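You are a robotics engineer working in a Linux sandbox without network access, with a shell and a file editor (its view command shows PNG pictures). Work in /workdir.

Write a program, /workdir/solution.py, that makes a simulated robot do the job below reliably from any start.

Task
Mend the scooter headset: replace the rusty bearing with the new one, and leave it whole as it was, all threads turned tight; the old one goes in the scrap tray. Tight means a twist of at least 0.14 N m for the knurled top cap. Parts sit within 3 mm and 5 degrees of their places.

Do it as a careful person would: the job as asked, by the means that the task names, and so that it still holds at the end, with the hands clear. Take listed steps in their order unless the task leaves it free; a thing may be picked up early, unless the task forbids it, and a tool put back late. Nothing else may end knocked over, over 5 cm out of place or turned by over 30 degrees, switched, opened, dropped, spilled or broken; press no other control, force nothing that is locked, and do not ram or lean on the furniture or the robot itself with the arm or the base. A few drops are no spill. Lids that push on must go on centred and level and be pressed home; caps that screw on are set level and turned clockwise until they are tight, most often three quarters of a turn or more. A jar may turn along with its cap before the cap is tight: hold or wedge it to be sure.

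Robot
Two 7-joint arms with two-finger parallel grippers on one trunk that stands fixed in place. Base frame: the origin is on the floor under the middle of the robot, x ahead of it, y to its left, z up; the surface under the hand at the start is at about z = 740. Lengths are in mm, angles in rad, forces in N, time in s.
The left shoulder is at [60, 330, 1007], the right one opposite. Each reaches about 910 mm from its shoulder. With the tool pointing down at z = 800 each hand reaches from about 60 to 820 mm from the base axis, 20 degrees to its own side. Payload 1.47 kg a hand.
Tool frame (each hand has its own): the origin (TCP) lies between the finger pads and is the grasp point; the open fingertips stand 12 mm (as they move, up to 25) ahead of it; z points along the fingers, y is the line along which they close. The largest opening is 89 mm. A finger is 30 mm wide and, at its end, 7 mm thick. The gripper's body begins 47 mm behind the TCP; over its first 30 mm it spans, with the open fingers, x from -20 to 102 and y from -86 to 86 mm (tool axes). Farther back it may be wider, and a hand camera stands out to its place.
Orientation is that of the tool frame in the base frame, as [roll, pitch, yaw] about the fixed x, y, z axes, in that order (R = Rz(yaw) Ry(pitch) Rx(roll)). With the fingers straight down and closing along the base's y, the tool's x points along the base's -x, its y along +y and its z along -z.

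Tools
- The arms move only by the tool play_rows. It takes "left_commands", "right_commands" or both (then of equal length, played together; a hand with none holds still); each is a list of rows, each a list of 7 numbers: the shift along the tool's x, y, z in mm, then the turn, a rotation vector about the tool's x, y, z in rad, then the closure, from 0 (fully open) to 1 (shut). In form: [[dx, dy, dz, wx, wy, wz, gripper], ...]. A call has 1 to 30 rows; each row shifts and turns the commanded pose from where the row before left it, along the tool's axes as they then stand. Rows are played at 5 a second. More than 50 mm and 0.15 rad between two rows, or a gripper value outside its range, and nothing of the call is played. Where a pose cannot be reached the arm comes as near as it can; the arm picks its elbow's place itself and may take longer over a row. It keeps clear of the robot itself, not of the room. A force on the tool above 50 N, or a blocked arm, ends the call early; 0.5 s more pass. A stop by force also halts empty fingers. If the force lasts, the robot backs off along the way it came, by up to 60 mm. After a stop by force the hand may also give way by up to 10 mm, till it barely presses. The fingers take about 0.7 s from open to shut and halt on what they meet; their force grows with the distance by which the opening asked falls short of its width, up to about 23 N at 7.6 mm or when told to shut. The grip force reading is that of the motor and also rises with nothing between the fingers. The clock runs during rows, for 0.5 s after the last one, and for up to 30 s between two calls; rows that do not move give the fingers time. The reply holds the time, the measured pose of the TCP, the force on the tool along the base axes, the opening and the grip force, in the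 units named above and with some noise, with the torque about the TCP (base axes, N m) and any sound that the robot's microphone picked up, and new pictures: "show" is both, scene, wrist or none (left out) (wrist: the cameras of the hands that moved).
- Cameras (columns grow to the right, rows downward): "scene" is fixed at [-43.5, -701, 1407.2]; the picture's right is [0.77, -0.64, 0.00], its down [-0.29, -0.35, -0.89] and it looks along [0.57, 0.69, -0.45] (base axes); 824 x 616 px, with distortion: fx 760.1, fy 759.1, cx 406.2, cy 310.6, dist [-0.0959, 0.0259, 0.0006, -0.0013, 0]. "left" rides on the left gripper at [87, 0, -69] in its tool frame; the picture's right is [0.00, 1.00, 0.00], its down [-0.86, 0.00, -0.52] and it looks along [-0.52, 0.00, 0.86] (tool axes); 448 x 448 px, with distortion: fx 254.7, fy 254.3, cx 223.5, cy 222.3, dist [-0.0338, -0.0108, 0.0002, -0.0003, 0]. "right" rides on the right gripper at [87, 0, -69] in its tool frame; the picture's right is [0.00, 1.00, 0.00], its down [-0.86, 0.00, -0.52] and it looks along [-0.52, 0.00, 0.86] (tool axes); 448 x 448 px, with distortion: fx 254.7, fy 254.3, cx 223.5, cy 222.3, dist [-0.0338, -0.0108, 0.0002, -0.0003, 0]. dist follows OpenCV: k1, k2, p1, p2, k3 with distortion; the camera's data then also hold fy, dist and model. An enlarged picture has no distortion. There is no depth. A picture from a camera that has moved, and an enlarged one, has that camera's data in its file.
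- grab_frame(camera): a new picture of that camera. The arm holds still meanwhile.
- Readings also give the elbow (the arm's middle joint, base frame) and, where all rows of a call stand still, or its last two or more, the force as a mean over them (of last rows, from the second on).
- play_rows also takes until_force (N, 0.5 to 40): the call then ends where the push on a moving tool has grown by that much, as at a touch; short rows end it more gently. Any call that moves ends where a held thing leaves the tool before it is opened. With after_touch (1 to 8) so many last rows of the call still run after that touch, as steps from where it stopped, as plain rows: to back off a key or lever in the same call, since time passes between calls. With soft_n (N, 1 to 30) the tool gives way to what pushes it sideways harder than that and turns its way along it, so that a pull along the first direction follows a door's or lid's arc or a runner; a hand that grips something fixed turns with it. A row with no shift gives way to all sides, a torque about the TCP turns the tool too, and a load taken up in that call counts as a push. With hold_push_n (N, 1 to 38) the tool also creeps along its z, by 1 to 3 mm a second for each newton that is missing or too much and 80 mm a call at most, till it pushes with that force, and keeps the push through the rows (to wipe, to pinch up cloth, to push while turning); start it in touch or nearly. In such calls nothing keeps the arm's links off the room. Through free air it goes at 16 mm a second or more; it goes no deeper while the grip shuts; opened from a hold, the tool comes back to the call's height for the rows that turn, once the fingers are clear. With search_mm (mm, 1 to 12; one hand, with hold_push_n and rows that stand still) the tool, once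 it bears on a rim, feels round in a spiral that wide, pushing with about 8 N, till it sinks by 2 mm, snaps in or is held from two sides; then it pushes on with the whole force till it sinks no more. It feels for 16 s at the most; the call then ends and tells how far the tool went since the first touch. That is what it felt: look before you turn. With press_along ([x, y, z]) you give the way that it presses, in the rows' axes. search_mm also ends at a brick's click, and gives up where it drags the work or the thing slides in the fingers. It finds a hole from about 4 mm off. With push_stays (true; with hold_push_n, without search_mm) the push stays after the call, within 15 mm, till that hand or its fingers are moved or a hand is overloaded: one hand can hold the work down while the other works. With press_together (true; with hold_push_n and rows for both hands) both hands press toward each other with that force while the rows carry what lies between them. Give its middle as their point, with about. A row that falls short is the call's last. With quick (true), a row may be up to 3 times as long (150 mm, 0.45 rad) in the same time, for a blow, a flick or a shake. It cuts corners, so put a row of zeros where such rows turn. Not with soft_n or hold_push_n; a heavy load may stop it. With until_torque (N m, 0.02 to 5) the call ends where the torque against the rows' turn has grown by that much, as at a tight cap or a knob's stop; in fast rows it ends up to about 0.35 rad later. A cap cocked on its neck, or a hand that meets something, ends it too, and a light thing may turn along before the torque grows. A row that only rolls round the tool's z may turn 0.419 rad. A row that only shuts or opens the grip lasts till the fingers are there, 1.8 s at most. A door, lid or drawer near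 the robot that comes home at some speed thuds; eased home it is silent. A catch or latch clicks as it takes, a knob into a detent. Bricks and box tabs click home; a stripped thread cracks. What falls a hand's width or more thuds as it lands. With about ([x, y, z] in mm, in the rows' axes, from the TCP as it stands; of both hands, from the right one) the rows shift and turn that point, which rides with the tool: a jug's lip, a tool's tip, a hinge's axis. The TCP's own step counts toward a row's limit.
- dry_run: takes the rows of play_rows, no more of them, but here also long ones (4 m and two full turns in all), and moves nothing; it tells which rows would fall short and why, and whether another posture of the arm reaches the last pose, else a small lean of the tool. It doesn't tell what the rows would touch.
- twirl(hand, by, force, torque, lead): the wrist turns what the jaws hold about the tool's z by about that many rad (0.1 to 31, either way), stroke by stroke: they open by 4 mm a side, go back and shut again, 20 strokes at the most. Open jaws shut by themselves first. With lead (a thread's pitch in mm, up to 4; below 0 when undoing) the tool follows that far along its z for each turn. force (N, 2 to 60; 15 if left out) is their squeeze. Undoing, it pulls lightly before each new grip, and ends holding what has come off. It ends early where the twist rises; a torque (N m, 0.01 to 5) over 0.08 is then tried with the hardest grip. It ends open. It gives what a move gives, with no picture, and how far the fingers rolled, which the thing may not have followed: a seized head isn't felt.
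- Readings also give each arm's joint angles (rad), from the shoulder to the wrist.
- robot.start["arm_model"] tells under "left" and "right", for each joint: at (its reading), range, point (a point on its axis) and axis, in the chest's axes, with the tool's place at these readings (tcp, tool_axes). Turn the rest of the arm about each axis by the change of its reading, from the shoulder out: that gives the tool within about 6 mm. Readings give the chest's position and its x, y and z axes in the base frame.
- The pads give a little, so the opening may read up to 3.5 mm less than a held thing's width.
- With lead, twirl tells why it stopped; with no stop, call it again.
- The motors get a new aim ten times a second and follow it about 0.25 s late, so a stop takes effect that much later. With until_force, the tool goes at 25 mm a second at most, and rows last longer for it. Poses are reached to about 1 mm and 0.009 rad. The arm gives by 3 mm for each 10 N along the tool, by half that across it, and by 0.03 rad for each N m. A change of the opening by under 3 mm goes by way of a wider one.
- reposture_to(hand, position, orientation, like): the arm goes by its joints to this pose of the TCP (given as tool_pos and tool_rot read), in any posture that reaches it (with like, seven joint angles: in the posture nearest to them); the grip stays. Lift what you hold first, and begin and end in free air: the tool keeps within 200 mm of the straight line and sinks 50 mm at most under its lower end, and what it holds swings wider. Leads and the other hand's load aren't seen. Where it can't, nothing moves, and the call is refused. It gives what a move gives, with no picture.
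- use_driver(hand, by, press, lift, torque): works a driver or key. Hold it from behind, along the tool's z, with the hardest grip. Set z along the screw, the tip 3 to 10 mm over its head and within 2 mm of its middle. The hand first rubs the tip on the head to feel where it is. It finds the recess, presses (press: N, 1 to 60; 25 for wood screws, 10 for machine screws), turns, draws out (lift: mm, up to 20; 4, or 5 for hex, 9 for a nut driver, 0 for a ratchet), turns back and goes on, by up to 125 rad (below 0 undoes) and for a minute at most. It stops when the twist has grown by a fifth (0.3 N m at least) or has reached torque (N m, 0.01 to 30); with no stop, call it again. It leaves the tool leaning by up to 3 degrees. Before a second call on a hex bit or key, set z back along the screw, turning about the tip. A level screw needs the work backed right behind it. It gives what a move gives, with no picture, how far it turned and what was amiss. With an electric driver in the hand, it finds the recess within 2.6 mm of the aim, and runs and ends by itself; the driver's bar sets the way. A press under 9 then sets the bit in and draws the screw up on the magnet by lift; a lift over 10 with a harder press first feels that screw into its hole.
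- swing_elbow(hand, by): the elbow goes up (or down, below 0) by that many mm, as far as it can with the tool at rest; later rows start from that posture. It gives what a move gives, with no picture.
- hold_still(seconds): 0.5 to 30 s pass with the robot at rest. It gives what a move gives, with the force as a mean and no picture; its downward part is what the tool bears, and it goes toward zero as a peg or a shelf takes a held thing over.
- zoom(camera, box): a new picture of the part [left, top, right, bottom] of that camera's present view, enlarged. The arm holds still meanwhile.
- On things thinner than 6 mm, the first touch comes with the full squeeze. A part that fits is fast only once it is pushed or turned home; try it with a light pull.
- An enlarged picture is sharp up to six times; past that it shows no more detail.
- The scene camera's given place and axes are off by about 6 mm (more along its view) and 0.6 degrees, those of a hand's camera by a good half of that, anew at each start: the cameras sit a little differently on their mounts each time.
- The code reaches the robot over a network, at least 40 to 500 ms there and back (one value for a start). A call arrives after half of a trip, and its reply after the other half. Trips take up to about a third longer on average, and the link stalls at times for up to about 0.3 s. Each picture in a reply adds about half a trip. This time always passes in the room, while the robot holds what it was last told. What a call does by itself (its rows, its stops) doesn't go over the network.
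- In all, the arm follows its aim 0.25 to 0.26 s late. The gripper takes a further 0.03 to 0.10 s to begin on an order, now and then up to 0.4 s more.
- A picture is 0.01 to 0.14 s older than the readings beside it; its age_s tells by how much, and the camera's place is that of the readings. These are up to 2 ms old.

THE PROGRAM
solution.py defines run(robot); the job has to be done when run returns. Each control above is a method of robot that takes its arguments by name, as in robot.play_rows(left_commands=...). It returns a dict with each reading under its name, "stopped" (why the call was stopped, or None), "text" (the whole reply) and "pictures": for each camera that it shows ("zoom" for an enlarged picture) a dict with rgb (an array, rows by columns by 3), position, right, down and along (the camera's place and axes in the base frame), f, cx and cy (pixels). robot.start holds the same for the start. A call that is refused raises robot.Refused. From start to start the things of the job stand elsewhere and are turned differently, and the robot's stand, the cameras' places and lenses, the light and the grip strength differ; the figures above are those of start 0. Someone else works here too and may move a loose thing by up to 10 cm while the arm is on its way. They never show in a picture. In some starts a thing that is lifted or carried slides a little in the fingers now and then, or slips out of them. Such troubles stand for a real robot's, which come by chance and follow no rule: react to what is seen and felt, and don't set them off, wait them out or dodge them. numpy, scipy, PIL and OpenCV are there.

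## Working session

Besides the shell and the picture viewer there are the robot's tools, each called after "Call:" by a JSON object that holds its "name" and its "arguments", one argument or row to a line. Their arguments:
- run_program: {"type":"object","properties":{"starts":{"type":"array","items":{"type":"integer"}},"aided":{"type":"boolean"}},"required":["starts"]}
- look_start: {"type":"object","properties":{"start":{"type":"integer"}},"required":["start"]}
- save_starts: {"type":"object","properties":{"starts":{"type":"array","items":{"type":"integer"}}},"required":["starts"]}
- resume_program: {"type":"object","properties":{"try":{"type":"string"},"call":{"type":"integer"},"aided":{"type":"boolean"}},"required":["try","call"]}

Start 0 reads:
t: 0.0
left_tool_pos: [342.2, 190.2, 1258.2]
left_tool_rot: [3.141, 0.0, -3.142]
left_ft_force: [-0.1, -0.2, -0.3]
left_wrist_torque: [-0.04, -0.02, 0.0]
left_grip_width: 88.9
left_grip_force: 0.0
left_joint angles: [1.152, -0.391, -0.44, 1.503, -0.178, 1.99, -2.473]
left_elbow: [54.0, 401.6, 1295.4]
right_tool_pos: [381.7, -87.9, 1205.9]
right_tool_rot: [3.141, 0.0, 3.142]
right_ft_force: [0.1, 0.2, -0.1]
right_wrist_torque: [0.02, -0.03, -0.05]
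right_grip_width: 88.7
right_grip_force: 0.1
right_joint angles: [0.614, -0.15, 0.026, 1.508, 0.003, 1.784, -2.499]
right_elbow: [67.7, -323.6, 1301.5]
chest position: [-0.1, -0.0, 1006.7]
chest axes: [[1.0, 0.0, 0.0], [0.0, 1.0, 0.0], [0.0, 0.0, 1.0]]
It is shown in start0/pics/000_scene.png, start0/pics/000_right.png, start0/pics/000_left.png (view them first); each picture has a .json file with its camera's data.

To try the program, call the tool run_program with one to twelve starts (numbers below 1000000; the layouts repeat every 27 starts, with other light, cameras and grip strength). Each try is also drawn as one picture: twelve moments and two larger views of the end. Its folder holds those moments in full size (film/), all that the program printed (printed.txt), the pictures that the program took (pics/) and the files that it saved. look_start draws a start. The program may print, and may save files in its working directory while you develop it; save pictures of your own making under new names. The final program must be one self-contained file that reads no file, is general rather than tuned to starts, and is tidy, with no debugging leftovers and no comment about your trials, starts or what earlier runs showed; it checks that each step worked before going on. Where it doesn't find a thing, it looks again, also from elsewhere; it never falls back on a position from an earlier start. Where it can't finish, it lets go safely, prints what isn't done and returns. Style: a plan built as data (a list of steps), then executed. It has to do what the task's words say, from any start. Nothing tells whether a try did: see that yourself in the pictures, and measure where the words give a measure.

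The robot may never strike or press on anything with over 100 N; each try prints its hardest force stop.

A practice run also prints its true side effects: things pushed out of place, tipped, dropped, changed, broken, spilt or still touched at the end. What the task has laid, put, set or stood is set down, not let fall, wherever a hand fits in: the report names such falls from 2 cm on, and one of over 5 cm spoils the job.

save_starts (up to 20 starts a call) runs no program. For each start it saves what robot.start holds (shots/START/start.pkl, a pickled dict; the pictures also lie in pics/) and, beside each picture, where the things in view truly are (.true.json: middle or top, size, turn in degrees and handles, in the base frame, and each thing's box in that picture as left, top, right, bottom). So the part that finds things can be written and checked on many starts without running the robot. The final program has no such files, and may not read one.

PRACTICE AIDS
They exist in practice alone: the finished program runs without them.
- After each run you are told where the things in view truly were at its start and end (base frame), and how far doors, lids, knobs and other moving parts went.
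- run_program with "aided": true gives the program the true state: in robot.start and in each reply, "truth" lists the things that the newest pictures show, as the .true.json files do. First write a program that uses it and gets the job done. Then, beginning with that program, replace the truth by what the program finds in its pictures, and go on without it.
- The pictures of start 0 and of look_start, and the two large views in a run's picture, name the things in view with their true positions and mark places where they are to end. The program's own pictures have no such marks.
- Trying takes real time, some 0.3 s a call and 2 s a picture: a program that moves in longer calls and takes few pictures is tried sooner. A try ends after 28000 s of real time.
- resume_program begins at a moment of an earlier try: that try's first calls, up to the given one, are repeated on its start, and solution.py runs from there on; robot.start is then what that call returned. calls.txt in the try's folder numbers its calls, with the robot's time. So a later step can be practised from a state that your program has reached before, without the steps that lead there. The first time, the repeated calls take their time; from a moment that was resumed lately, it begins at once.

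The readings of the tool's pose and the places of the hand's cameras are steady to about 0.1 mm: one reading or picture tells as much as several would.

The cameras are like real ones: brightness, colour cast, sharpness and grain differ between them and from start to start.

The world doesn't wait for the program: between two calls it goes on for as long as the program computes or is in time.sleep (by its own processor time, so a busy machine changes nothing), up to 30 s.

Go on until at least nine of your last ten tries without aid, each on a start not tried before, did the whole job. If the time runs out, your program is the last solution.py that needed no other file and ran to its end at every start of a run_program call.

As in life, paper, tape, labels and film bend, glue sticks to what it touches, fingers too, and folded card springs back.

```bash
cd /workdir; ls -laR . | head -50; for f in start0/pics/*.json; do echo $f; cat $f; echo; done; nproc; python3 --version
```

```text
.:
total 16
drwxr-xr-x  4 agent agent 4096 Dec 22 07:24 .
drwxr-xr-x 22 root  root  4096 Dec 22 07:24 ..
drwxr-xr-x  2 agent agent 4096 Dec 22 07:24 pics
drwxr-xr-x  3 agent agent 4096 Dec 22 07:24 start0

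./pics:
total 8
drwxr-xr-x 2 agent agent 4096 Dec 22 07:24 .
drwxr-xr-x 4 agent agent 4096 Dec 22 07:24 ..

./start0:
total 12
drwxr-xr-x 3 agent agent 4096 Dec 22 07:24 .
drwxr-xr-x 4 agent agent 4096 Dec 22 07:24 ..
drwxr-xr-x 2 agent agent 4096 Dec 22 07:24 pics

./start0/pics:
total 1100
drwxr-xr-x 2 agent agent   4096 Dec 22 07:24 .
drwxr-xr-x 3 agent agent   4096 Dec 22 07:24 ..
-rw-r--r-- 1 agent agent    275 Jan  1  1970 000_left.json
-rw-r--r-- 1 agent agent 265388 Jan  1  1970 000_left.png
-rw-r--r-- 1 agent agent    275 Jan  1  1970 000_right.json
-rw-r--r-- 1 agent agent 260873 Jan  1  1970 000_right.png
-rw-r--r-- 1 agent agent    275 Jan  1  1970 000_scene.json
-rw-r--r-- 1 agent agent 575299 Jan  1  1970 000_scene.png
start0/pics/000_left.json
{"position": [255.1, 190.4, 1328.0], "right": [-0.0003, 1.0, -0.0004], "down": [0.8556, 0.0005, 0.5176], "along": [0.5176, -0.0001, -0.8556], "f": 254.7, "cx": 223.5, "cy": 222.3, "fy": 254.3, "dist": [-0.0338, -0.0108, 0.0002, -0.0003, 0], "model": "radial", "age_s": 0.017}
start0/pics/000_right.json
{"position": [293.6, -87.2, 1275.0], "right": [-0.0004, 1.0, -0.0004], "down": [0.8557, 0.0005, 0.5175], "along": [0.5175, -0.0002, -0.8557], "f": 254.7, "cx": 223.5, "cy": 222.3, "fy": 254.3, "dist": [-0.0338, -0.0108, 0.0002, -0.0003, 0], "model": "radial", "age_s": 0.039}
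start0/pics/000_scene.json
{"position": [-43.5, -701.0, 1407.2], "right": [0.7691, -0.6391, 0.0], "down": [-0.2902, -0.3492, -0.891], "along": [0.5694, 0.6853, -0.4541], "f": 760.1, "cx": 406.2, "cy": 310.6, "fy": 759.1, "dist": [-0.0959, 0.0259, 0.0006, -0.0013, 0], "model": "radial", "age_s": 0.051}
2
Python 3.13.15
```

View /workdir/start0/pics/000_scene.png

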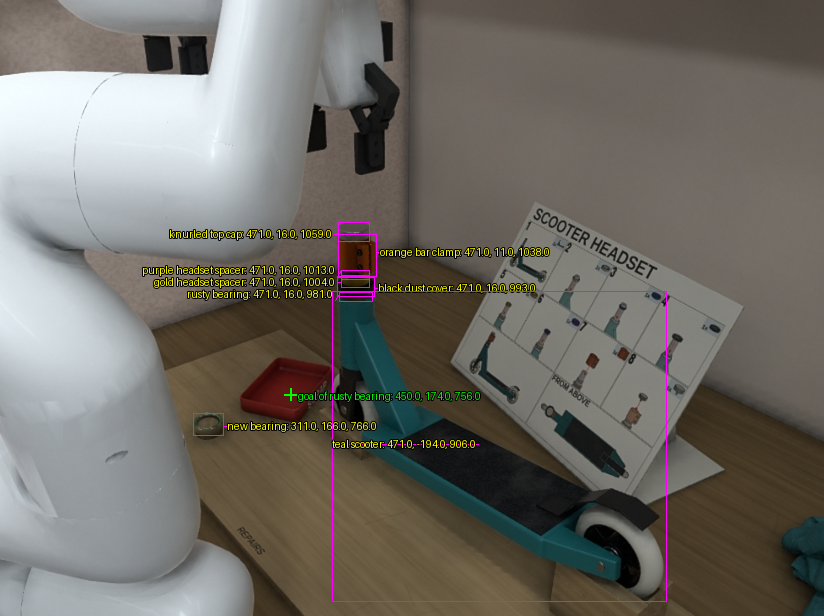

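View /workdir/start0/pics/000_right.png

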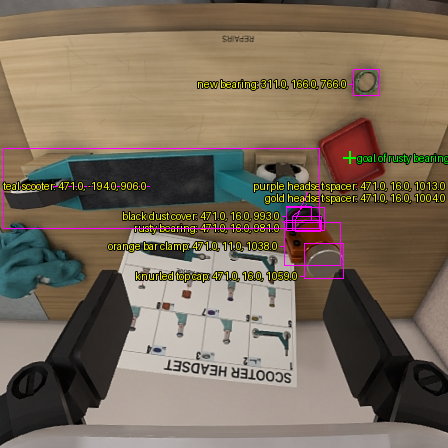

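View /workdir/start0/pics/000_left.png

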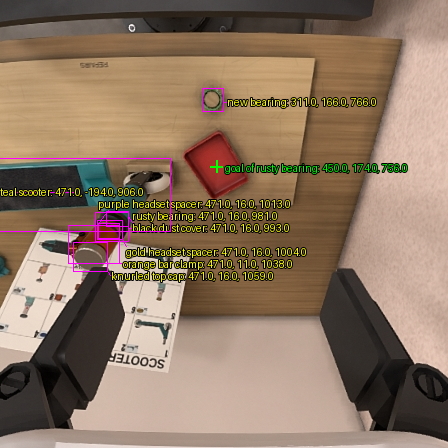

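Call:
{"name": "save_starts", "arguments": {
  "starts": [0,1,2,3,4,5,6,7,8,9,10,11,12,13,14,15,16,17,18,19]
}}

```text
shots/0: start.pkl, pics/000_scene.true.json, pics/000_right.true.json, pics/000_left.true.json
shots/1: start.pkl, pics/000_scene.true.json, pics/000_right.true.json, pics/000_left.true.json
shots/2: start.pkl, pics/000_scene.true.json, pics/000_right.true.json, pics/000_left.true.json
shots/3: start.pkl, pics/000_scene.true.json, pics/000_right.true.json, pics/000_left.true.json
shots/4: start.pkl, pics/000_scene.true.json, pics/000_right.true.json, pics/000_left.true.json
shots/5: start.pkl, pics/000_scene.true.json, pics/000_right.true.json, pics/000_left.true.json
shots/6: start.pkl, pics/000_scene.true.json, pics/000_right.true.json, pics/000_left.true.json
shots/7: start.pkl, pics/000_scene.true.json, pics/000_right.true.json, pics/000_left.true.json
shots/8: start.pkl, pics/000_scene.true.json, pics/000_right.true.json, pics/000_left.true.json
shots/9: start.pkl, pics/000_scene.true.json, pics/000_right.true.json, pics/000_left.true.json
shots/10: start.pkl, pics/000_scene.true.json, pics/000_right.true.json, pics/000_left.true.json
shots/11: start.pkl, pics/000_scene.true.json, pics/000_right.true.json, pics/000_left.true.json
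shots/12: start.pkl, pics/000_scene.true.json, pics/000_right.true.json, pics/000_left.true.json
shots/13: start.pkl, pics/000_scene.true.json, pics/000_right.true.json, pics/000_left.true.json
shots/14: start.pkl, pics/000_scene.true.json, pics/000_right.true.json, pics/000_left.true.json
shots/15: start.pkl, pics/000_scene.true.json, pics/000_right.true.json, pics/000_left.true.json
shots/16: start.pkl, pics/000_scene.true.json, pics/000_right.true.json, pics/000_left.true.json
shots/17: start.pkl, pics/000_scene.true.json, pics/000_right.true.json, pics/000_left.true.json
shots/18: start.pkl, pics/000_scene.true.json, pics/000_right.true.json, pics/000_left.true.json
shots/19: start.pkl, pics/000_scene.true.json, pics/000_right.true.json, pics/000_left.true.json
```

```bash
cd /workdir; ls -R | head -60
```

```text
.:
pics
shots
start0

./pics:

./shots:
0
1
10
11
12
13
14
15
16
17
18
19
2
3
4
5
6
7
8
9

./shots/0:
pics
start.pkl

./shots/0/pics:
000_left.json
000_left.png
000_left.true.json
000_right.json
000_right.png
000_right.true.json
000_scene.json
000_scene.png
000_scene.true.json

./shots/1:
pics
start.pkl

./shots/1/pics:
000_left.json
000_left.png
000_left.true.json
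000_right.json
000_right.png
000_right.true.json
000_scene.json
000_scene.png
000_scene.true.json

./shots/10:
```

```bash
cd /workdir; cat shots/0/pics/000_scene.true.json; echo; cat shots/0/pics/000_right.true.json; echo; python3 -c "
import pickle
d=pickle.load(open('shots/0/start.pkl','rb'))
for k,v in d.items():
    if k=='pictures':
        for c,p in v.items(): print(c,{a:(b if a!='rgb' else b.shape) for a,b in p.items()})
    else: print(k,repr(v))
"
```

```text
{"time_s": 0.0, "things": [{"name": "new bearing", "centre": [311.0, 166.0, 766.0], "size": [42.0, 42.0, 9.0], "yaw": -90.0, "tilt": 0, "foot_top_z": [762.0, 771.0], "box": [193, 413, 223, 435]}, {"name": "black dust cover", "centre": [471.0, 16.0, 993.0], "size": [48.0, 48.0, 11.0], "yaw": -90.0, "tilt": 0, "foot_top_z": [988.0, 999.0], "box": [337, 277, 374, 296]}, {"name": "gold headset spacer", "centre": [471.0, 16.0, 1004.0], "size": [36.0, 35.0, 10.0], "yaw": -90.0, "tilt": 0, "foot_top_z": [999.0, 1009.0], "box": [341, 275, 369, 287]}, {"name": "purple headset spacer", "centre": [471.0, 16.0, 1013.0], "size": [36.0, 35.0, 10.0], "yaw": -90.0, "tilt": 0, "foot_top_z": [1008.0, 1018.0], "box": [341, 270, 369, 279]}, {"name": "orange bar clamp", "centre": [471.0, 11.0, 1038.0], "size": [53.0, 40.0, 40.0], "yaw": -90.0, "tilt": 0, "foot_top_z": [1018.0, 1058.0], "box": [338, 234, 376, 276]}, {"name": "knurled top cap", "centre": [471.0, 16.0, 1059.0], "size": [38.0, 38.0, 26.0], "yaw": -90.0, "tilt": 0, "foot_top_z": [1046.0, 1072.0], "box": [338, 222, 369, 241]}, {"name": "rusty bearing", "centre": [471.0, 16.0, 981.0], "size": [42.0, 42.0, 9.0], "yaw": -90.0, "tilt": 0, "foot_top_z": [977.0, 986.0], "box": [339, 292, 372, 301]}, {"name": "scrap tray", "top": [450.0, 174.0, 756.0], "size": [120.0, 90.0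], "yaw": -149.0}, {"name": "teal scooter", "centre": [471.0, -194.0, 906.0], "size": [535.0, 100.0, 301.0], "yaw": -90.0, "tilt": 0, "foot_top_z": [755.0, 1057.0], "box": [332, 291, 666, 601]}]}
{"time_s": 0.0, "things": [{"name": "new bearing", "centre": [311.0, 166.0, 766.0], "size": [42.0, 42.0, 9.0], "yaw": -90.0, "tilt": 0, "foot_top_z": [762.0, 771.0], "box": [353, 69, 379, 95]}, {"name": "black dust cover", "centre": [471.0, 16.0, 993.0], "size": [48.0, 48.0, 11.0], "yaw": -90.0, "tilt": 0, "foot_top_z": [988.0, 999.0], "box": [286, 207, 324, 230]}, {"name": "gold headset spacer", "centre": [471.0, 16.0, 1004.0], "size": [36.0, 35.0, 10.0], "yaw": -90.0, "tilt": 0, "foot_top_z": [999.0, 1009.0], "box": [292, 216, 321, 230]}, {"name": "purple headset spacer", "centre": [471.0, 16.0, 1013.0], "size": [36.0, 35.0, 10.0], "yaw": -90.0, "tilt": 0, "foot_top_z": [1008.0, 1018.0], "box": [295, 220, 320, 231]}, {"name": "orange bar clamp", "centre": [471.0, 11.0, 1038.0], "size": [53.0, 40.0, 40.0], "yaw": -90.0, "tilt": 0, "foot_top_z": [1018.0, 1058.0], "box": [284, 222, 340, 265]}, {"name": "knurled top cap", "centre": [471.0, 16.0, 1059.0], "size": [38.0, 38.0, 26.0], "yaw": -90.0, "tilt": 0, "foot_top_z": [1046.0, 1072.0], "box": [304, 243, 343, 278]}, {"name": "rusty bearing", "centre": [471.0, 16.0, 981.0], "size": [42.0, 42.0, 9.0], "yaw": -90.0, "tilt": 0, "foot_top_z": [977.0, 986.0], "box": [286, 206, 311, 220]}, {"name": "scrap tray", "top": [450.0, 174.0, 756.0], "size": [120.0, 90.0], "yaw": -149.0}, {"name": "teal scooter", "centre": [471.0, -194.0, 906.0], "size": [535.0, 100.0, 301.0], "yaw": -90.0, "tilt": 0, "foot_top_z": [755.0, 1057.0], "box": [3, 148, 319, 228]}]}
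stopped None
text 't: 0.0\nleft_tool_pos: [342.2, 190.2, 1258.2]\nleft_tool_rot: [3.141, 0.0, -3.142]\nleft_ft_force: [-0.1, -0.2, -0.3]\nleft_wrist_torque: [-0.04, -0.02, 0.0]\nleft_grip_width: 88.9\nleft_grip_force: 0.0\nleft_joint angles: [1.152, -0.391, -0.44, 1.503, -0.178, 1.99, -2.473]\nleft_elbow: [54.0, 401.6, 1295.4]\nright_tool_pos: [381.7, -87.9, 1205.9]\nright_tool_rot: [3.141, 0.0, 3.142]\nright_ft_force: [0.1, 0.2, -0.1]\nright_wrist_torque: [0.02, -0.03, -0.05]\nright_grip_width: 88.7\nright_grip_force: 0.1\nright_joint angles: [0.614, -0.15, 0.026, 1.508, 0.003, 1.784, -2.499]\nright_elbow: [67.7, -323.6, 1301.5]\nchest position: [-0.1, -0.0, 1006.7]\nchest axes: [[1.0, 0.0, 0.0], [0.0, 1.0, 0.0], [0.0, 0.0, 1.0]]'
t 0.0
left_tool_pos [342.2, 190.2, 1258.2]
left_tool_rot [3.141, 0.0, -3.142]
left_ft_force [-0.1, -0.2, -0.3]
left_wrist_torque [-0.04, -0.02, 0.0]
left_grip_width 88.9
left_grip_force 0.0
left_joint angles [1.152, -0.391, -0.44, 1.503, -0.178, 1.99, -2.473]
left_elbow [54.0, 401.6, 1295.4]
right_tool_pos [381.7, -87.9, 1205.9]
right_tool_rot [3.141, 0.0, 3.142]
right_ft_force [0.1, 0.2, -0.1]
right_wrist_torque [0.02, -0.03, -0.05]
right_grip_width 88.7
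right_grip_force 0.1
right_joint angles [0.614, -0.15, 0.026, 1.508, 0.003, 1.784, -2.499]
right_elbow [67.7, -323.6, 1301.5]
chest position [-0.1, -0.0, 1006.7]
chest axes [[1.0, 0.0, 0.0], [0.0, 1.0, 0.0], [0.0, 0.0, 1.0]]
scene {'position': array([ -43.5, -701. , 1407.2]), 'right': array([ 0.7691, -0.6391,  0.    ]), 'down': array([-0.2902, -0.3492, -0.891 ]), 'along': array([ 0.5694,  0.6853, -0.4541]), 'f': 760.1, 'cx': 406.2, 'cy': 310.6, 'fy': 759.1, 'dist': array([-0.0959,  0.0259,  0.0006, -0.0013,  0.    ]), 'model': 'radial', 'age_s': 0.051, 'rgb': (616, 824, 3)}
right {'position': array([ 293.6,  -87.2, 1275. ]), 'right': array([-4.e-04,  1.e+00, -4.e-04]), 'down': array([8.557e-01, 5.000e-04, 5.175e-01]), 'along': array([ 5.175e-01, -2.000e-04, -8.557e-01]), 'f': 254.7, 'cx': 223.5, 'cy': 222.3, 'fy': 254.3, 'dist': array([-0.0338, -0.0108,  0.0002, -0.0003,  0.    ]), 'model': 'radial', 'age_s': 0.039, 'rgb': (448, 448, 3)}
left {'position': array([ 255.1,  190.4, 1328. ]), 'right': array([-3.e-04,  1.e+00, -4.e-04]), 'down': array([8.556e-01, 5.000e-04, 5.176e-01]), 'along': array([ 5.176e-01, -1.000e-04, -8.556e-01]), 'f': 254.7, 'cx': 223.5, 'cy': 222.3, 'fy': 254.3, 'dist': array([-0.0338, -0.0108,  0.0002, -0.0003,  0.    ]), 'model': 'radial', 'age_s': 0.017, 'rgb': (448, 448, 3)}
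arm_model {'left': {'at': [1.15174, -0.39078, -0.44, 1.5022, -0.17872, 1.99037, -2.47366], 'range': [[-3.05433, 3.05433], [-2.02458, 2.05949], [-3.05433, 3.05433], [-0.05236, 3.15905], [-3.05433, 3.05433], [-1.65806, 3.10669], [-3.05433, 3.05433]], 'point': [[60.0, 330.0, 0.0], [60.0, 330.0, 0.0], [14.6, 432.0, 270.9], [52.9, 401.0, 289.0], [282.6, 237.3, 498.2], [282.6, 237.3, 498.2], [342.3, 190.2, 401.1]], 'axis': [[0.0, 0.0, -1.0], [0.9135, 0.4068, 0.0], [0.155, -0.348, -0.9246], [0.6663, 0.7278, -0.1623], [-0.7171, 0.5656, -0.4073], [0.6193, 0.7852, 0.0], [0.0, 0.0, 1.0]], 'slides': [False, False, False, False, False, False, False], 'tcp': [342.3, 190.2, 251.4], 'tool_axes': [[-1.0, -0.0001, 0.0], [-0.0001, 1.0, 0.0], [0.0, 0.0, -1.0]]}, 'right': {'at': [0.61488, -0.14992, 0.02618, 1.50727, 0.00401, 1.78408, -2.50001], 'range': [[-3.05433, 3.05433], [-2.02458, 2.05949], [-3.05433, 3.05433], [-0.05236, 3.15905], [-3.05433, 3.05433], [-1.65806, 3.10669], [-3.05433, 3.05433]], 'point': [[60.0, -330.0, 0.0], [60.0, -330.0, 0.0], [24.2, -355.2, 289.7], [65.8, -324.2, 297.6], [320.7, -133.5, 445.8], [320.7, -133.5, 445.8], [381.6, -88.0, 348.8]], 'axis': [[0.0, 0.0, 1.0], [-0.5768, 0.8169, 0.0], [-0.122, -0.0862, 0.9888], [-0.5978, 0.8017, -0.0039], [0.783, 0.5849, 0.2118], [-0.5984, 0.8012, -0.0001], [0.0001, 0.0, -1.0]], 'slides': [False, False, False, False, False, False, False], 'tcp': [381.6, -88.0, 199.0], 'tool_axes': [[-1.0, 0.0, -0.0001], [0.0, 1.0, 0.0], [0.0001, 0.0, -1.0]]}}
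```

Call:
{"name": "save_starts", "arguments": {
  "starts": [20,21,22,23,24,25,26]
}}

```text
shots/20: start.pkl, pics/000_scene.true.json, pics/000_right.true.json, pics/000_left.true.json
shots/21: start.pkl, pics/000_scene.true.json, pics/000_right.true.json, pics/000_left.true.json
shots/22: start.pkl, pics/000_scene.true.json, pics/000_right.true.json, pics/000_left.true.json
shots/23: start.pkl, pics/000_scene.true.json, pics/000_right.true.json, pics/000_left.true.json
shots/24: start.pkl, pics/000_scene.true.json, pics/000_right.true.json, pics/000_left.true.json
shots/25: start.pkl, pics/000_scene.true.json, pics/000_right.true.json, pics/000_left.true.json
shots/26: start.pkl, pics/000_scene.true.json, pics/000_right.true.json, pics/000_left.true.json
```

```bash
cd /workdir; cat > summ.py <<'E'
import pickle, json, sys
for s in range(27):
    d=pickle.load(open(f'shots/{s}/start.pkl','rb'))
    th={}
    for c in ('scene','left','right'):
        for t in json.load(open(f'shots/{s}/pics/000_{c}.true.json'))['things']:
            th[t['name']]=t
    print('==',s,'L',d['left_tool_pos'],'R',d['right_tool_pos'],'chest',d['chest position'], 'scn',d['pictures']['scene']['position'])
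    for n,t in sorted(th.items(), key=lambda kv:-(kv[1].get('centre') or kv[1].get('top'))[2]):
        print('   ',n,t.get('centre') or t.get('top'),t['size'],t['yaw'],t.get('foot_top_z'))
E
python3 summ.py | head -120
```

```text
== 0 L [342.2, 190.2, 1258.2] R [381.7, -87.9, 1205.9] chest [-0.1, -0.0, 1006.7] scn [ -43.5 -701.  1407.2]
    knurled top cap [471.0, 16.0, 1059.0] [38.0, 38.0, 26.0] -90.0 [1046.0, 1072.0]
    orange bar clamp [471.0, 11.0, 1038.0] [53.0, 40.0, 40.0] -90.0 [1018.0, 1058.0]
    purple headset spacer [471.0, 16.0, 1013.0] [36.0, 35.0, 10.0] -90.0 [1008.0, 1018.0]
    gold headset spacer [471.0, 16.0, 1004.0] [36.0, 35.0, 10.0] -90.0 [999.0, 1009.0]
    black dust cover [471.0, 16.0, 993.0] [48.0, 48.0, 11.0] -90.0 [988.0, 999.0]
    rusty bearing [471.0, 16.0, 981.0] [42.0, 42.0, 9.0] -90.0 [977.0, 986.0]
    teal scooter [471.0, -194.0, 906.0] [535.0, 100.0, 301.0] -90.0 [755.0, 1057.0]
    new bearing [311.0, 166.0, 766.0] [42.0, 42.0, 9.0] -90.0 [762.0, 771.0]
    scrap tray [450.0, 174.0, 756.0] [120.0, 90.0] -149.0 None
== 1 L [295.9, 123.6, 1304.9] R [352.5, -170.1, 1254.3] chest [0.0, 0.1, 1007.1] scn [ -29.8 -829.2 1374. ]
    knurled top cap [521.0, -34.0, 1059.0] [38.0, 38.0, 26.0] -90.0 [1046.0, 1072.0]
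    orange bar clamp [521.0, -39.0, 1038.0] [53.0, 40.0, 40.0] -90.0 [1018.0, 1058.0]
    purple headset spacer [521.0, -34.0, 1013.0] [36.0, 35.0, 10.0] -90.0 [1008.0, 1018.0]
    gold headset spacer [521.0, -34.0, 1004.0] [36.0, 35.0, 10.0] -90.0 [999.0, 1009.0]
    black dust cover [521.0, -34.0, 993.0] [48.0, 48.0, 11.0] -90.0 [988.0, 999.0]
    rusty bearing [521.0, -34.0, 981.0] [42.0, 42.0, 9.0] -90.0 [977.0, 986.0]
    teal scooter [521.0, -244.0, 906.0] [535.0, 100.0, 301.0] -90.0 [755.0, 1057.0]
    new bearing [361.0, 116.0, 766.0] [42.0, 42.0, 9.0] -90.0 [762.0, 771.0]
    scrap tray [478.0, 123.0, 756.0] [120.0, 90.0] -154.0 None
== 2 L [364.5, 143.4, 1248.1] R [378.5, -100.6, 1206.0] chest [0.1, -0.1, 1007.1] scn [ -57.6 -726.9 1278.2]
    knurled top cap [471.0, 16.0, 1059.0] [38.0, 38.0, 26.0] -90.0 [1046.0, 1072.0]
    orange bar clamp [471.0, 11.0, 1038.0] [53.0, 40.0, 40.0] -90.0 [1018.0, 1058.0]
    purple headset spacer [471.0, 16.0, 1013.0] [36.0, 35.0, 10.0] -90.0 [1008.0, 1018.0]
    gold headset spacer [471.0, 16.0, 1004.0] [36.0, 35.0, 10.0] -90.0 [999.0, 1009.0]
    black dust cover [471.0, 16.0, 993.0] [48.0, 48.0, 11.0] -90.0 [988.0, 999.0]
    rusty bearing [471.0, 16.0, 981.0] [42.0, 42.0, 9.0] -90.0 [977.0, 986.0]
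    teal scooter [471.0, -194.0, 906.0] [535.0, 100.0, 301.0] -90.0 [755.0, 1057.0]
    new bearing [311.0, 166.0, 766.0] [42.0, 42.0, 9.0] -90.0 [762.0, 771.0]
    scrap tray [467.0, 161.0, 756.0] [120.0, 90.0] 3.0 None
== 3 L [306.2, 94.1, 1283.8] R [367.5, -134.5, 1206.1] chest [0.0, 0.0, 1007.0] scn [   17.2 -1193.3  1466.7]
    knurled top cap [621.0, -34.0, 1059.0] [38.0, 38.0, 26.0] -90.0 [1046.0, 1072.0]
    orange bar clamp [621.0, -39.0, 1038.0] [53.0, 40.0, 40.0] -90.0 [1018.0, 1058.0]
    purple headset spacer [621.0, -34.0, 1013.0] [36.0, 35.0, 10.0] -90.0 [1008.0, 1018.0]
    gold headset spacer [621.0, -34.0, 1004.0] [36.0, 35.0, 10.0] -90.0 [999.0, 1009.0]
    black dust cover [621.0, -34.0, 993.0] [48.0, 48.0, 11.0] -90.0 [988.0, 999.0]
    rusty bearing [621.0, -34.0, 981.0] [42.0, 42.0, 9.0] -90.0 [977.0, 986.0]
    teal scooter [621.0, -244.0, 906.0] [535.0, 100.0, 301.0] -90.0 [755.0, 1057.0]
    new bearing [461.0, 116.0, 766.0] [42.0, 42.0, 9.0] -90.0 [762.0, 771.0]
    scrap tray [606.0, 176.0, 756.0] [120.0, 90.0] 90.0 None
== 4 L [358.9, 156.5, 1206.0] R [371.3, -124.9, 1230.1] chest [-0.1, -0.0, 1007.1] scn [ -21.2 -806.8 1409.5]
    knurled top cap [621.0, -33.0, 1059.0] [38.0, 38.0, 26.0] -90.0 [1046.0, 1072.0]
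    orange bar clamp [621.0, -39.0, 1038.0] [53.0, 40.0, 40.0] -90.0 [1018.0, 1058.0]
    purple headset spacer [621.0, -34.0, 1013.0] [36.0, 35.0, 10.0] -90.0 [1008.0, 1018.0]
    gold headset spacer [621.0, -34.0, 1004.0] [36.0, 35.0, 10.0] -90.0 [999.0, 1009.0]
    black dust cover [621.0, -34.0, 993.0] [48.0, 48.0, 11.0] -90.0 [988.0, 999.0]
    rusty bearing [621.0, -34.0, 981.0] [42.0, 42.0, 9.0] -90.0 [977.0, 986.0]
    new bearing [461.0, 116.0, 766.0] [42.0, 42.0, 9.0] -90.0 [762.0, 771.0]
    scrap tray [606.0, 176.0, 756.0] [120.0, 90.0] 90.0 None
== 5 L [331.0, 209.3, 1235.1] R [302.6, -105.9, 1304.5] chest [-0.1, 0.0, 1007.0] scn [ 111.2 -715.7 1639.6]
    knurled top cap [471.0, 16.0, 1059.0] [38.0, 38.0, 26.0] -90.0 [1046.0, 1072.0]
    orange bar clamp [471.0, 11.0, 1038.0] [53.0, 40.0, 40.0] -90.0 [1018.0, 1058.0]
    purple headset spacer [471.0, 16.0, 1013.0] [36.0, 35.0, 10.0] -90.0 [1008.0, 1018.0]
    gold headset spacer [471.0, 16.0, 1004.0] [36.0, 35.0, 10.0] -90.0 [999.0, 1009.0]
    black dust cover [471.0, 16.0, 993.0] [48.0, 48.0, 11.0] -90.0 [988.0, 999.0]
    rusty bearing [471.0, 16.0, 981.0] [42.0, 42.0, 9.0] -90.0 [977.0, 986.0]
    new bearing [311.0, 166.0, 766.0] [42.0, 42.0, 9.0] -90.0 [762.0, 771.0]
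    scrap tray [439.0, 169.0, 756.0] [120.0, 90.0] 10.0 None
== 6 L [375.0, 112.6, 1206.0] R [360.4, -153.2, 1238.5] chest [-0.3, 0.1, 1007.0] scn [ -160.7 -1046.2  1663.6]
    knurled top cap [621.0, -33.0, 1059.0] [38.0, 38.0, 26.0] -90.0 [1046.0, 1072.0]
    orange bar clamp [621.0, -39.0, 1038.0] [53.0, 40.0, 40.0] -90.0 [1018.0, 1058.0]
    purple headset spacer [621.0, -34.0, 1013.0] [36.0, 35.0, 10.0] -90.0 [1008.0, 1018.0]
    gold headset spacer [621.0, -34.0, 1004.0] [36.0, 35.0, 10.0] -90.0 [999.0, 1009.0]
    black dust cover [621.0, -34.0, 993.0] [48.0, 48.0, 11.0] -90.0 [988.0, 999.0]
    rusty bearing [621.0, -34.0, 981.0] [42.0, 42.0, 9.0] -90.0 [977.0, 986.0]
    new bearing [461.0, 116.0, 766.0] [42.0, 42.0, 9.0] -90.0 [762.0, 771.0]
    scrap tray [603.0, 105.0, 756.0] [120.0, 90.0] -168.0 None
== 7 L [293.6, 127.8, 1306.8] R [357.8, -159.5, 1240.6] chest [0.1, 0.0, 1007.0] scn [ 157.4 -772.2 1509.5]
    knurled top cap [621.0, -34.0, 1059.0] [38.0, 38.0, 26.0] -90.0 [1046.0, 1072.0]
    orange bar clamp [621.0, -39.0, 1038.0] [53.0, 40.0, 40.0] -90.0 [1018.0, 1058.0]
    purple headset spacer [621.0, -34.0, 1013.0] [36.0, 35.0, 10.0] -90.0 [1008.0, 1018.0]
    gold headset spacer [621.0, -34.0, 1004.0] [36.0, 35.0, 10.0] -90.0 [999.0, 1009.0]
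    black dust cover [621.0, -34.0, 993.0] [48.0, 48.0, 11.0] -90.0 [988.0, 999.0]
    rusty bearing [621.0, -34.0, 981.0] [42.0, 42.0, 9.0] -90.0 [977.0, 986.0]
    new bearing [461.0, 116.0, 766.0] [42.0, 42.0, 9.0] -90.0 [762.0, 771.0]
    scrap tray [606.0, 176.0, 756.0] [120.0, 90.0] 90.0 None
== 8 L [306.9, 92.2, 1247.3] R [300.3, -111.7, 1264.9] chest [-0.0, -0.0, 1007.0] scn [  55.4 -944.3 1250.3]
    knurled top cap [621.0, -34.0, 1059.0] [38.0, 38.0, 26.0] -90.0 [1046.0, 1072.0]
    orange bar clamp [621.0, -39.0, 1038.0] [53.0, 40.0, 40.0] -90.0 [1018.0, 1058.0]
    purple headset spacer [621.0, -34.0, 1013.0] [36.0, 35.0, 10.0] -90.0 [1008.0, 1018.0]
    gold headset spacer [621.0, -34.0, 1004.0] [36.0, 35.0, 10.0] -90.0 [999.0, 1009.0]
    black dust cover [621.0, -34.0, 993.0] [48.0, 48.0, 11.0] -90.0 [988.0, 999.0]
    rusty bearing [621.0, -34.0, 981.0] [42.0, 42.0, 9.0] -90.0 [977.0, 986.0]
    new bearing [461.0, 116.0, 766.0] [42.0, 42.0, 9.0] -90.0 [762.0, 771.0]
    scrap tray [606.0, 176.0, 756.0] [120.0, 90.0] 90.0 None
== 9 L [283.3, 149.7, 1318.3] R [306.4, -93.4, 1248.2] chest [-0.0, 0.3, 1007.0] scn [ 236.9 -946.7 1224.1]
    knurled top cap [471.0, 16.0, 1059.0] [38.0, 38.0, 26.0] -90.0 [1046.0, 1072.0]
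    orange bar clamp [471.0, 11.0, 1038.0] [53.0, 40.0, 40.0] -90.0 [1018.0, 1058.0]
    purple headset spacer [471.0, 16.0, 1013.0] [36.0, 35.0, 10.0] -90.0 [1008.0, 1018.0]
    gold headset spacer [471.0, 16.0, 1004.0] [36.0, 35.0, 10.0] -90.0 [999.0, 1009.0]
    black dust cover [471.0, 16.0, 993.0] [48.0, 48.0, 11.0] -90.0 [988.0, 999.0]
    rusty bearing [471.0, 16.0, 981.0] [42.0, 42.0, 9.0] -90.0 [977.0, 986.0]
    teal scooter [471.0, -194.0, 906.0] [535.0, 100.0, 301.0] -90.0 [755.0, 1057.0]
    new bearing [311.0, 166.0, 766.0] [42.0, 42.0, 9.0] -90.0 [762.0, 771.0]
    scrap tray [303.0, 22.0, 756.0] [120.0, 90.0] 103.0 None
== 10 L [287.7, 141.0, 1299.3] R [310.3, -79.5, 1246.0] chest [-0.1, -0.1, 1006.9] scn [-100.3 -950.3 1711.5]
    knurled top cap [471.0, 16.0, 1059.0] [38.0, 38.0, 26.0] -90.0 [1046.0, 1072.0]
    orange bar clamp [471.0, 11.0, 1038.0] [53.0, 40.0, 40.0] -90.0 [1018.0, 1058.0]
    purple headset spacer [471.0, 16.0, 1013.0] [36.0, 35.0, 10.0] -90.0 [1008.0, 1018.0]
    gold headset spacer [471.0, 16.0, 1004.0] [36.0, 35.0, 10.0] -90.0 [999.0, 1009.0]
    black dust cover [471.0, 16.0, 993.0] [48.0, 48.0, 11.0] -90.0 [988.0, 999.0]
    rusty bearing [471.0, 16.0, 981.0] [42.0, 42.0, 9.0] -90.0 [977.0, 986.0]
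    teal scooter [471.0, -194.0, 906.0] [535.0, 100.0, 301.0] -90.0 [755.0, 1057.0]
    new bearing [311.0, 166.0, 766.0] [42.0, 42.0, 9.0] -90.0 [762.0, 771.0]
    scrap tray [437.0, 184.0, 756.0] [120.0, 90.0] 94.0 None
== 11 L [280.0, 155.7, 1317.4] R [383.0, -81.1, 1206.2] chest [-0.0, 0.1, 1007.0] scn [ -137.1 -1118.1  1434.4]
    knurled top cap [571.0, 67.0, 1059.0] [38.0, 38.0, 26.0] -90.0 [1046.0, 1072.0]
    orange bar clamp [571.0, 61.0, 1038.0] [53.0, 40.0, 40.0] -90.0 [1018.0, 1058.0]
    purple headset spacer [571.0, 66.0, 1013.0] [36.0, 35.0, 10.0] -90.0 [1008.0, 1018.0]
    gold headset spacer [571.0, 66.0, 1004.0] [36.0, 35.0, 10.0] -90.0 [999.0, 1009.0]
    black dust cover [571.0, 66.0, 993.0] [48.0, 48.0, 11.0] -90.0 [988.0, 999.0]
    rusty bearing [571.0, 66.0, 981.0] [42.0, 42.0, 9.0] -90.0 [977.0, 986.0]
    teal scooter [571.0, -144.0, 906.0] [535.0, 100.0, 301.0] -90.0 [755.0, 1057.0]
    new bearing [411.0, 216.0, 766.0] [42.0, 42.0, 9.0] -90.0 [762.0, 771.0]
    scrap tray [556.0, 276.0, 756.0] [120.0, 90.0] 90.0 None
== 12 L [305.1, 97.3, 1295.5] R [302.4, -105.5, 1281.9] chest [-0.2, -0.1, 1007.1] scn [  15.5 -934.  1216.3]
    knurled top cap [521.0, -34.0, 1059.0] [38.0, 38.0, 26.0] -90.0 [1046.0, 1072.0]
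    orange bar clamp [521.0, -39.0, 1038.0] [53.0, 40.0, 40.0] -90.0 [1018.0, 1058.0]
    purple headset spacer [521.0, -34.0, 1013.0] [36.0, 35.0, 10.0] -90.0 [1008.0, 1018.0]
    gold headset spacer [521.0, -34.0, 1004.0] [36.0, 35.0, 10.0] -90.0 [999.0, 1009.0]
```

```bash
cd /workdir; mkdir -p view; python3 -c "
from PIL import Image
for k in range(3):
    W=Image.new('RGB',(3*618,3*462))
    for i in range(9):
        im=Image.open(f'shots/{k*9+i}/pics/000_scene.png').resize((618,462))
        W.paste(im,((i%3)*618,(i//3)*462))
    W.save(f'view/scenes{k}.png')
"
```

```text
(no output)
```

View /workdir/view/scenes0.png

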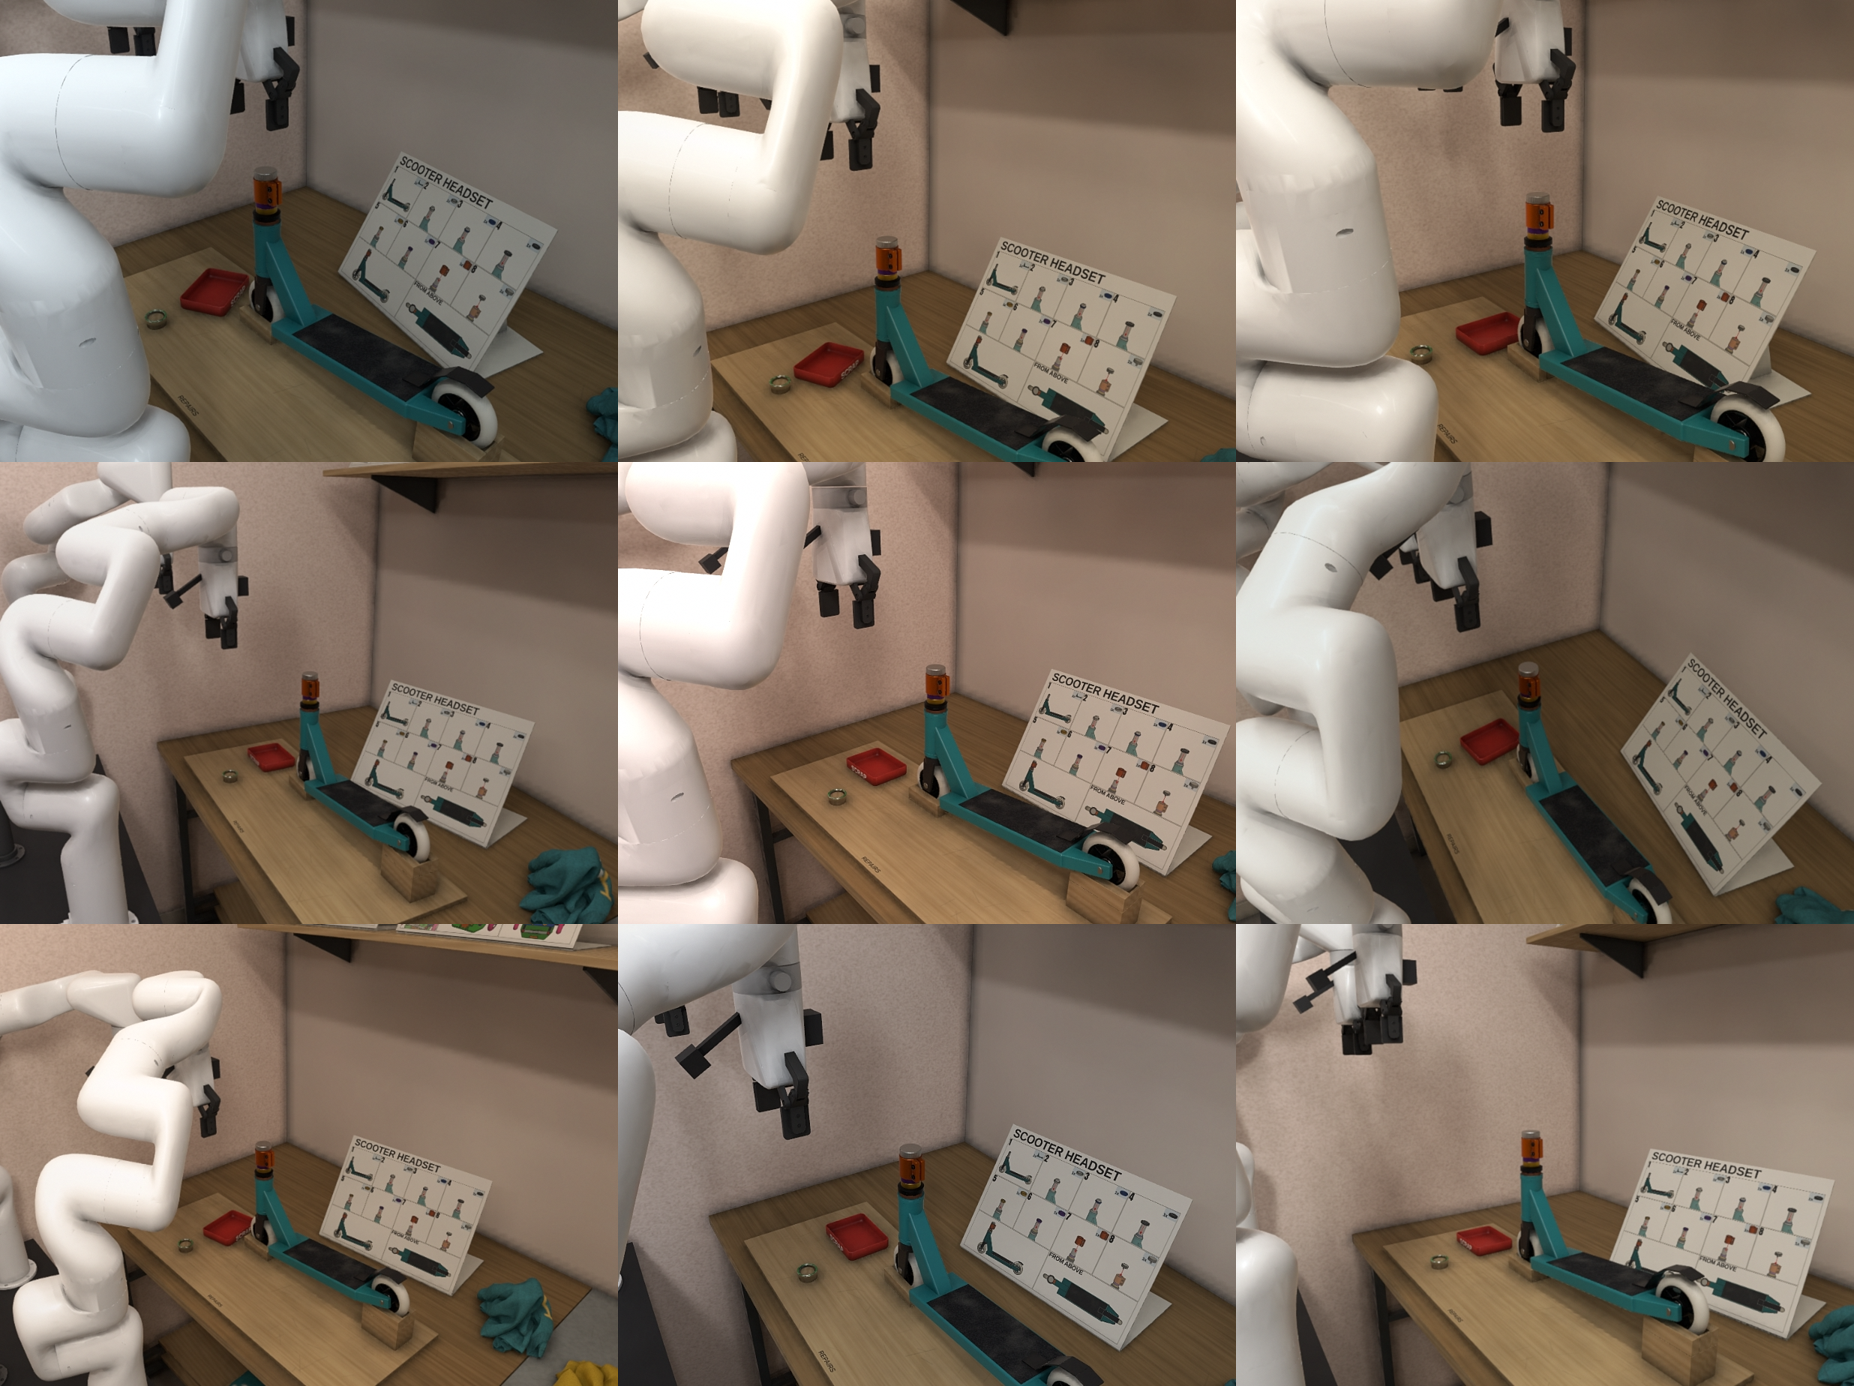

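```bash
cd /workdir; cat > summ.py <<'E'
import pickle, json, sys
for s in range(27):
    d=pickle.load(open(f'shots/{s}/start.pkl','rb'))
    th={}
    for c in ('scene','left','right'):
        for t in json.load(open(f'shots/{s}/pics/000_{c}.true.json'))['things']:
            th[t['name']]=t
    g=lambda n:(th[n].get('centre') or th[n].get('top'), th[n]['yaw']) if n in th else None
    order=[n.split()[0] for n,t in sorted(th.items(), key=lambda kv:-(kv[1].get('centre') or kv[1].get('top'))[2])]
    print(s,'cover',g('black dust cover'),'new',g('new bearing'),'tray',g('scrap tray'),''.join(o[0] for o in order), [round(x) for x in d['left_tool_pos']], [round(x) for x in d['right_tool_pos']])
E
python3 summ.py; python3 -c "
from PIL import Image
for k in range(1):
    W=Image.new('RGB',(4*448,3*448))
    for i,s in enumerate([3,9,11,14,20,25]):
        for j,c in enumerate(['right','left']):
            im=Image.open(f'shots/{s}/pics/000_{c}.png')
            n=i*2+j
            W.paste(im,((n%4)*448,(n//4)*448))
    W.save(f'view/hands{k}.png')
"
```

```text
0 cover ([471.0, 16.0, 993.0], -90.0) new ([311.0, 166.0, 766.0], -90.0) tray ([450.0, 174.0, 756.0], -149.0) kopgbrtns [342, 190, 1258] [382, -88, 1206]
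1 cover ([521.0, -34.0, 993.0], -90.0) new ([361.0, 116.0, 766.0], -90.0) tray ([478.0, 123.0, 756.0], -154.0) kopgbrtns [296, 124, 1305] [352, -170, 1254]
2 cover ([471.0, 16.0, 993.0], -90.0) new ([311.0, 166.0, 766.0], -90.0) tray ([467.0, 161.0, 756.0], 3.0) kopgbrtns [364, 143, 1248] [378, -101, 1206]
3 cover ([621.0, -34.0, 993.0], -90.0) new ([461.0, 116.0, 766.0], -90.0) tray ([606.0, 176.0, 756.0], 90.0) kopgbrtns [306, 94, 1284] [368, -134, 1206]
4 cover ([621.0, -34.0, 993.0], -90.0) new ([461.0, 116.0, 766.0], -90.0) tray ([606.0, 176.0, 756.0], 90.0) kopgbrns [359, 156, 1206] [371, -125, 1230]
5 cover ([471.0, 16.0, 993.0], -90.0) new ([311.0, 166.0, 766.0], -90.0) tray ([439.0, 169.0, 756.0], 10.0) kopgbrns [331, 209, 1235] [303, -106, 1304]
6 cover ([621.0, -34.0, 993.0], -90.0) new ([461.0, 116.0, 766.0], -90.0) tray ([603.0, 105.0, 756.0], -168.0) kopgbrns [375, 113, 1206] [360, -153, 1238]
7 cover ([621.0, -34.0, 993.0], -90.0) new ([461.0, 116.0, 766.0], -90.0) tray ([606.0, 176.0, 756.0], 90.0) kopgbrns [294, 128, 1307] [358, -160, 1241]
8 cover ([621.0, -34.0, 993.0], -90.0) new ([461.0, 116.0, 766.0], -90.0) tray ([606.0, 176.0, 756.0], 90.0) kopgbrns [307, 92, 1247] [300, -112, 1265]
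9 cover ([471.0, 16.0, 993.0], -90.0) new ([311.0, 166.0, 766.0], -90.0) tray ([303.0, 22.0, 756.0], 103.0) kopgbrtns [283, 150, 1318] [306, -93, 1248]
10 cover ([471.0, 16.0, 993.0], -90.0) new ([311.0, 166.0, 766.0], -90.0) tray ([437.0, 184.0, 756.0], 94.0) kopgbrtns [288, 141, 1299] [310, -80, 1246]
11 cover ([571.0, 66.0, 993.0], -90.0) new ([411.0, 216.0, 766.0], -90.0) tray ([556.0, 276.0, 756.0], 90.0) kopgbrtns [280, 156, 1317] [383, -81, 1206]
12 cover ([521.0, -34.0, 993.0], -90.0) new ([361.0, 116.0, 766.0], -90.0) tray ([506.0, 176.0, 756.0], 90.0) kopgbrns [305, 97, 1296] [302, -106, 1282]
13 cover ([521.0, -34.0, 993.0], -90.0) new ([361.0, 116.0, 766.0], -90.0) tray ([348.0, -30.0, 756.0], -131.0) kopgbrtns [357, 160, 1256] [355, -165, 1245]
14 cover ([571.0, -34.0, 993.0], -90.0) new ([411.0, 116.0, 766.0], -90.0) tray ([550.0, 112.0, 756.0], 159.0) kopgbrns [360, 154, 1206] [289, -138, 1312]
15 cover ([621.0, -34.0, 993.0], -90.0) new ([461.0, 116.0, 766.0], -90.0) tray ([623.0, 102.0, 756.0], 173.0) kopgbrns [360, 153, 1206] [343, -190, 1265]
16 cover ([621.0, -34.0, 993.0], -90.0) new ([461.0, 116.0, 766.0], -90.0) tray ([579.0, 125.0, 756.0], -141.0) kopgbrtns [350, 176, 1238] [360, -155, 1206]
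17 cover ([621.0, -34.0, 993.0], -90.0) new ([461.0, 116.0, 766.0], -90.0) tray ([606.0, 176.0, 756.0], 90.0) kopgbrns [363, 148, 1242] [350, -175, 1268]
18 cover ([571.0, 66.0, 993.0], -90.0) new ([411.0, 216.0, 766.0], -90.0) tray ([419.0, 48.0, 756.0], 38.0) kopgbrns [266, 179, 1297] [312, -71, 1265]
19 cover ([521.0, 66.0, 993.0], -90.0) new ([361.0, 216.0, 766.0], -90.0) tray ([481.0, 244.0, 756.0], -15.0) kopgbrtns [329, 212, 1243] [374, -117, 1231]
20 cover ([621.0, -34.0, 993.0], -90.0) new ([461.0, 116.0, 766.0], -90.0) tray ([583.0, 139.0, 756.0], 42.0) kopgbrns [351, 172, 1269] [302, -106, 1294]
21 cover ([621.0, -34.0, 993.0], -90.0) new ([461.0, 116.0, 766.0], -90.0) tray ([582.0, 136.0, 756.0], -69.0) kopgbrns [359, 156, 1253] [289, -138, 1316]
22 cover ([571.0, -34.0, 993.0], -90.0) new ([411.0, 116.0, 766.0], -90.0) tray ([553.0, 122.0, 756.0], -83.0) kopgbrns [356, 163, 1257] [280, -155, 1286]
23 cover ([621.0, -34.0, 993.0], -90.0) new ([461.0, 116.0, 766.0], -90.0) tray ([606.0, 176.0, 756.0], 90.0) kopgbrns [301, 109, 1262] [349, -178, 1231]
24 cover ([571.0, 16.0, 993.0], -90.0) new ([411.0, 166.0, 766.0], -90.0) tray ([418.0, -31.0, 756.0], 89.0) kopgbrns [372, 122, 1206] [299, -116, 1304]
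25 cover ([471.0, 16.0, 993.0], -90.0) new ([311.0, 166.0, 766.0], -90.0) tray ([300.0, 58.0, 756.0], -171.0) kopgbrtns [365, 142, 1206] [368, -135, 1206]
26 cover ([521.0, 16.0, 993.0], -90.0) new ([361.0, 166.0, 766.0], -90.0) tray ([479.0, 178.0, 756.0], 163.0) kopgbrtns [296, 123, 1264] [375, -112, 1206]
```

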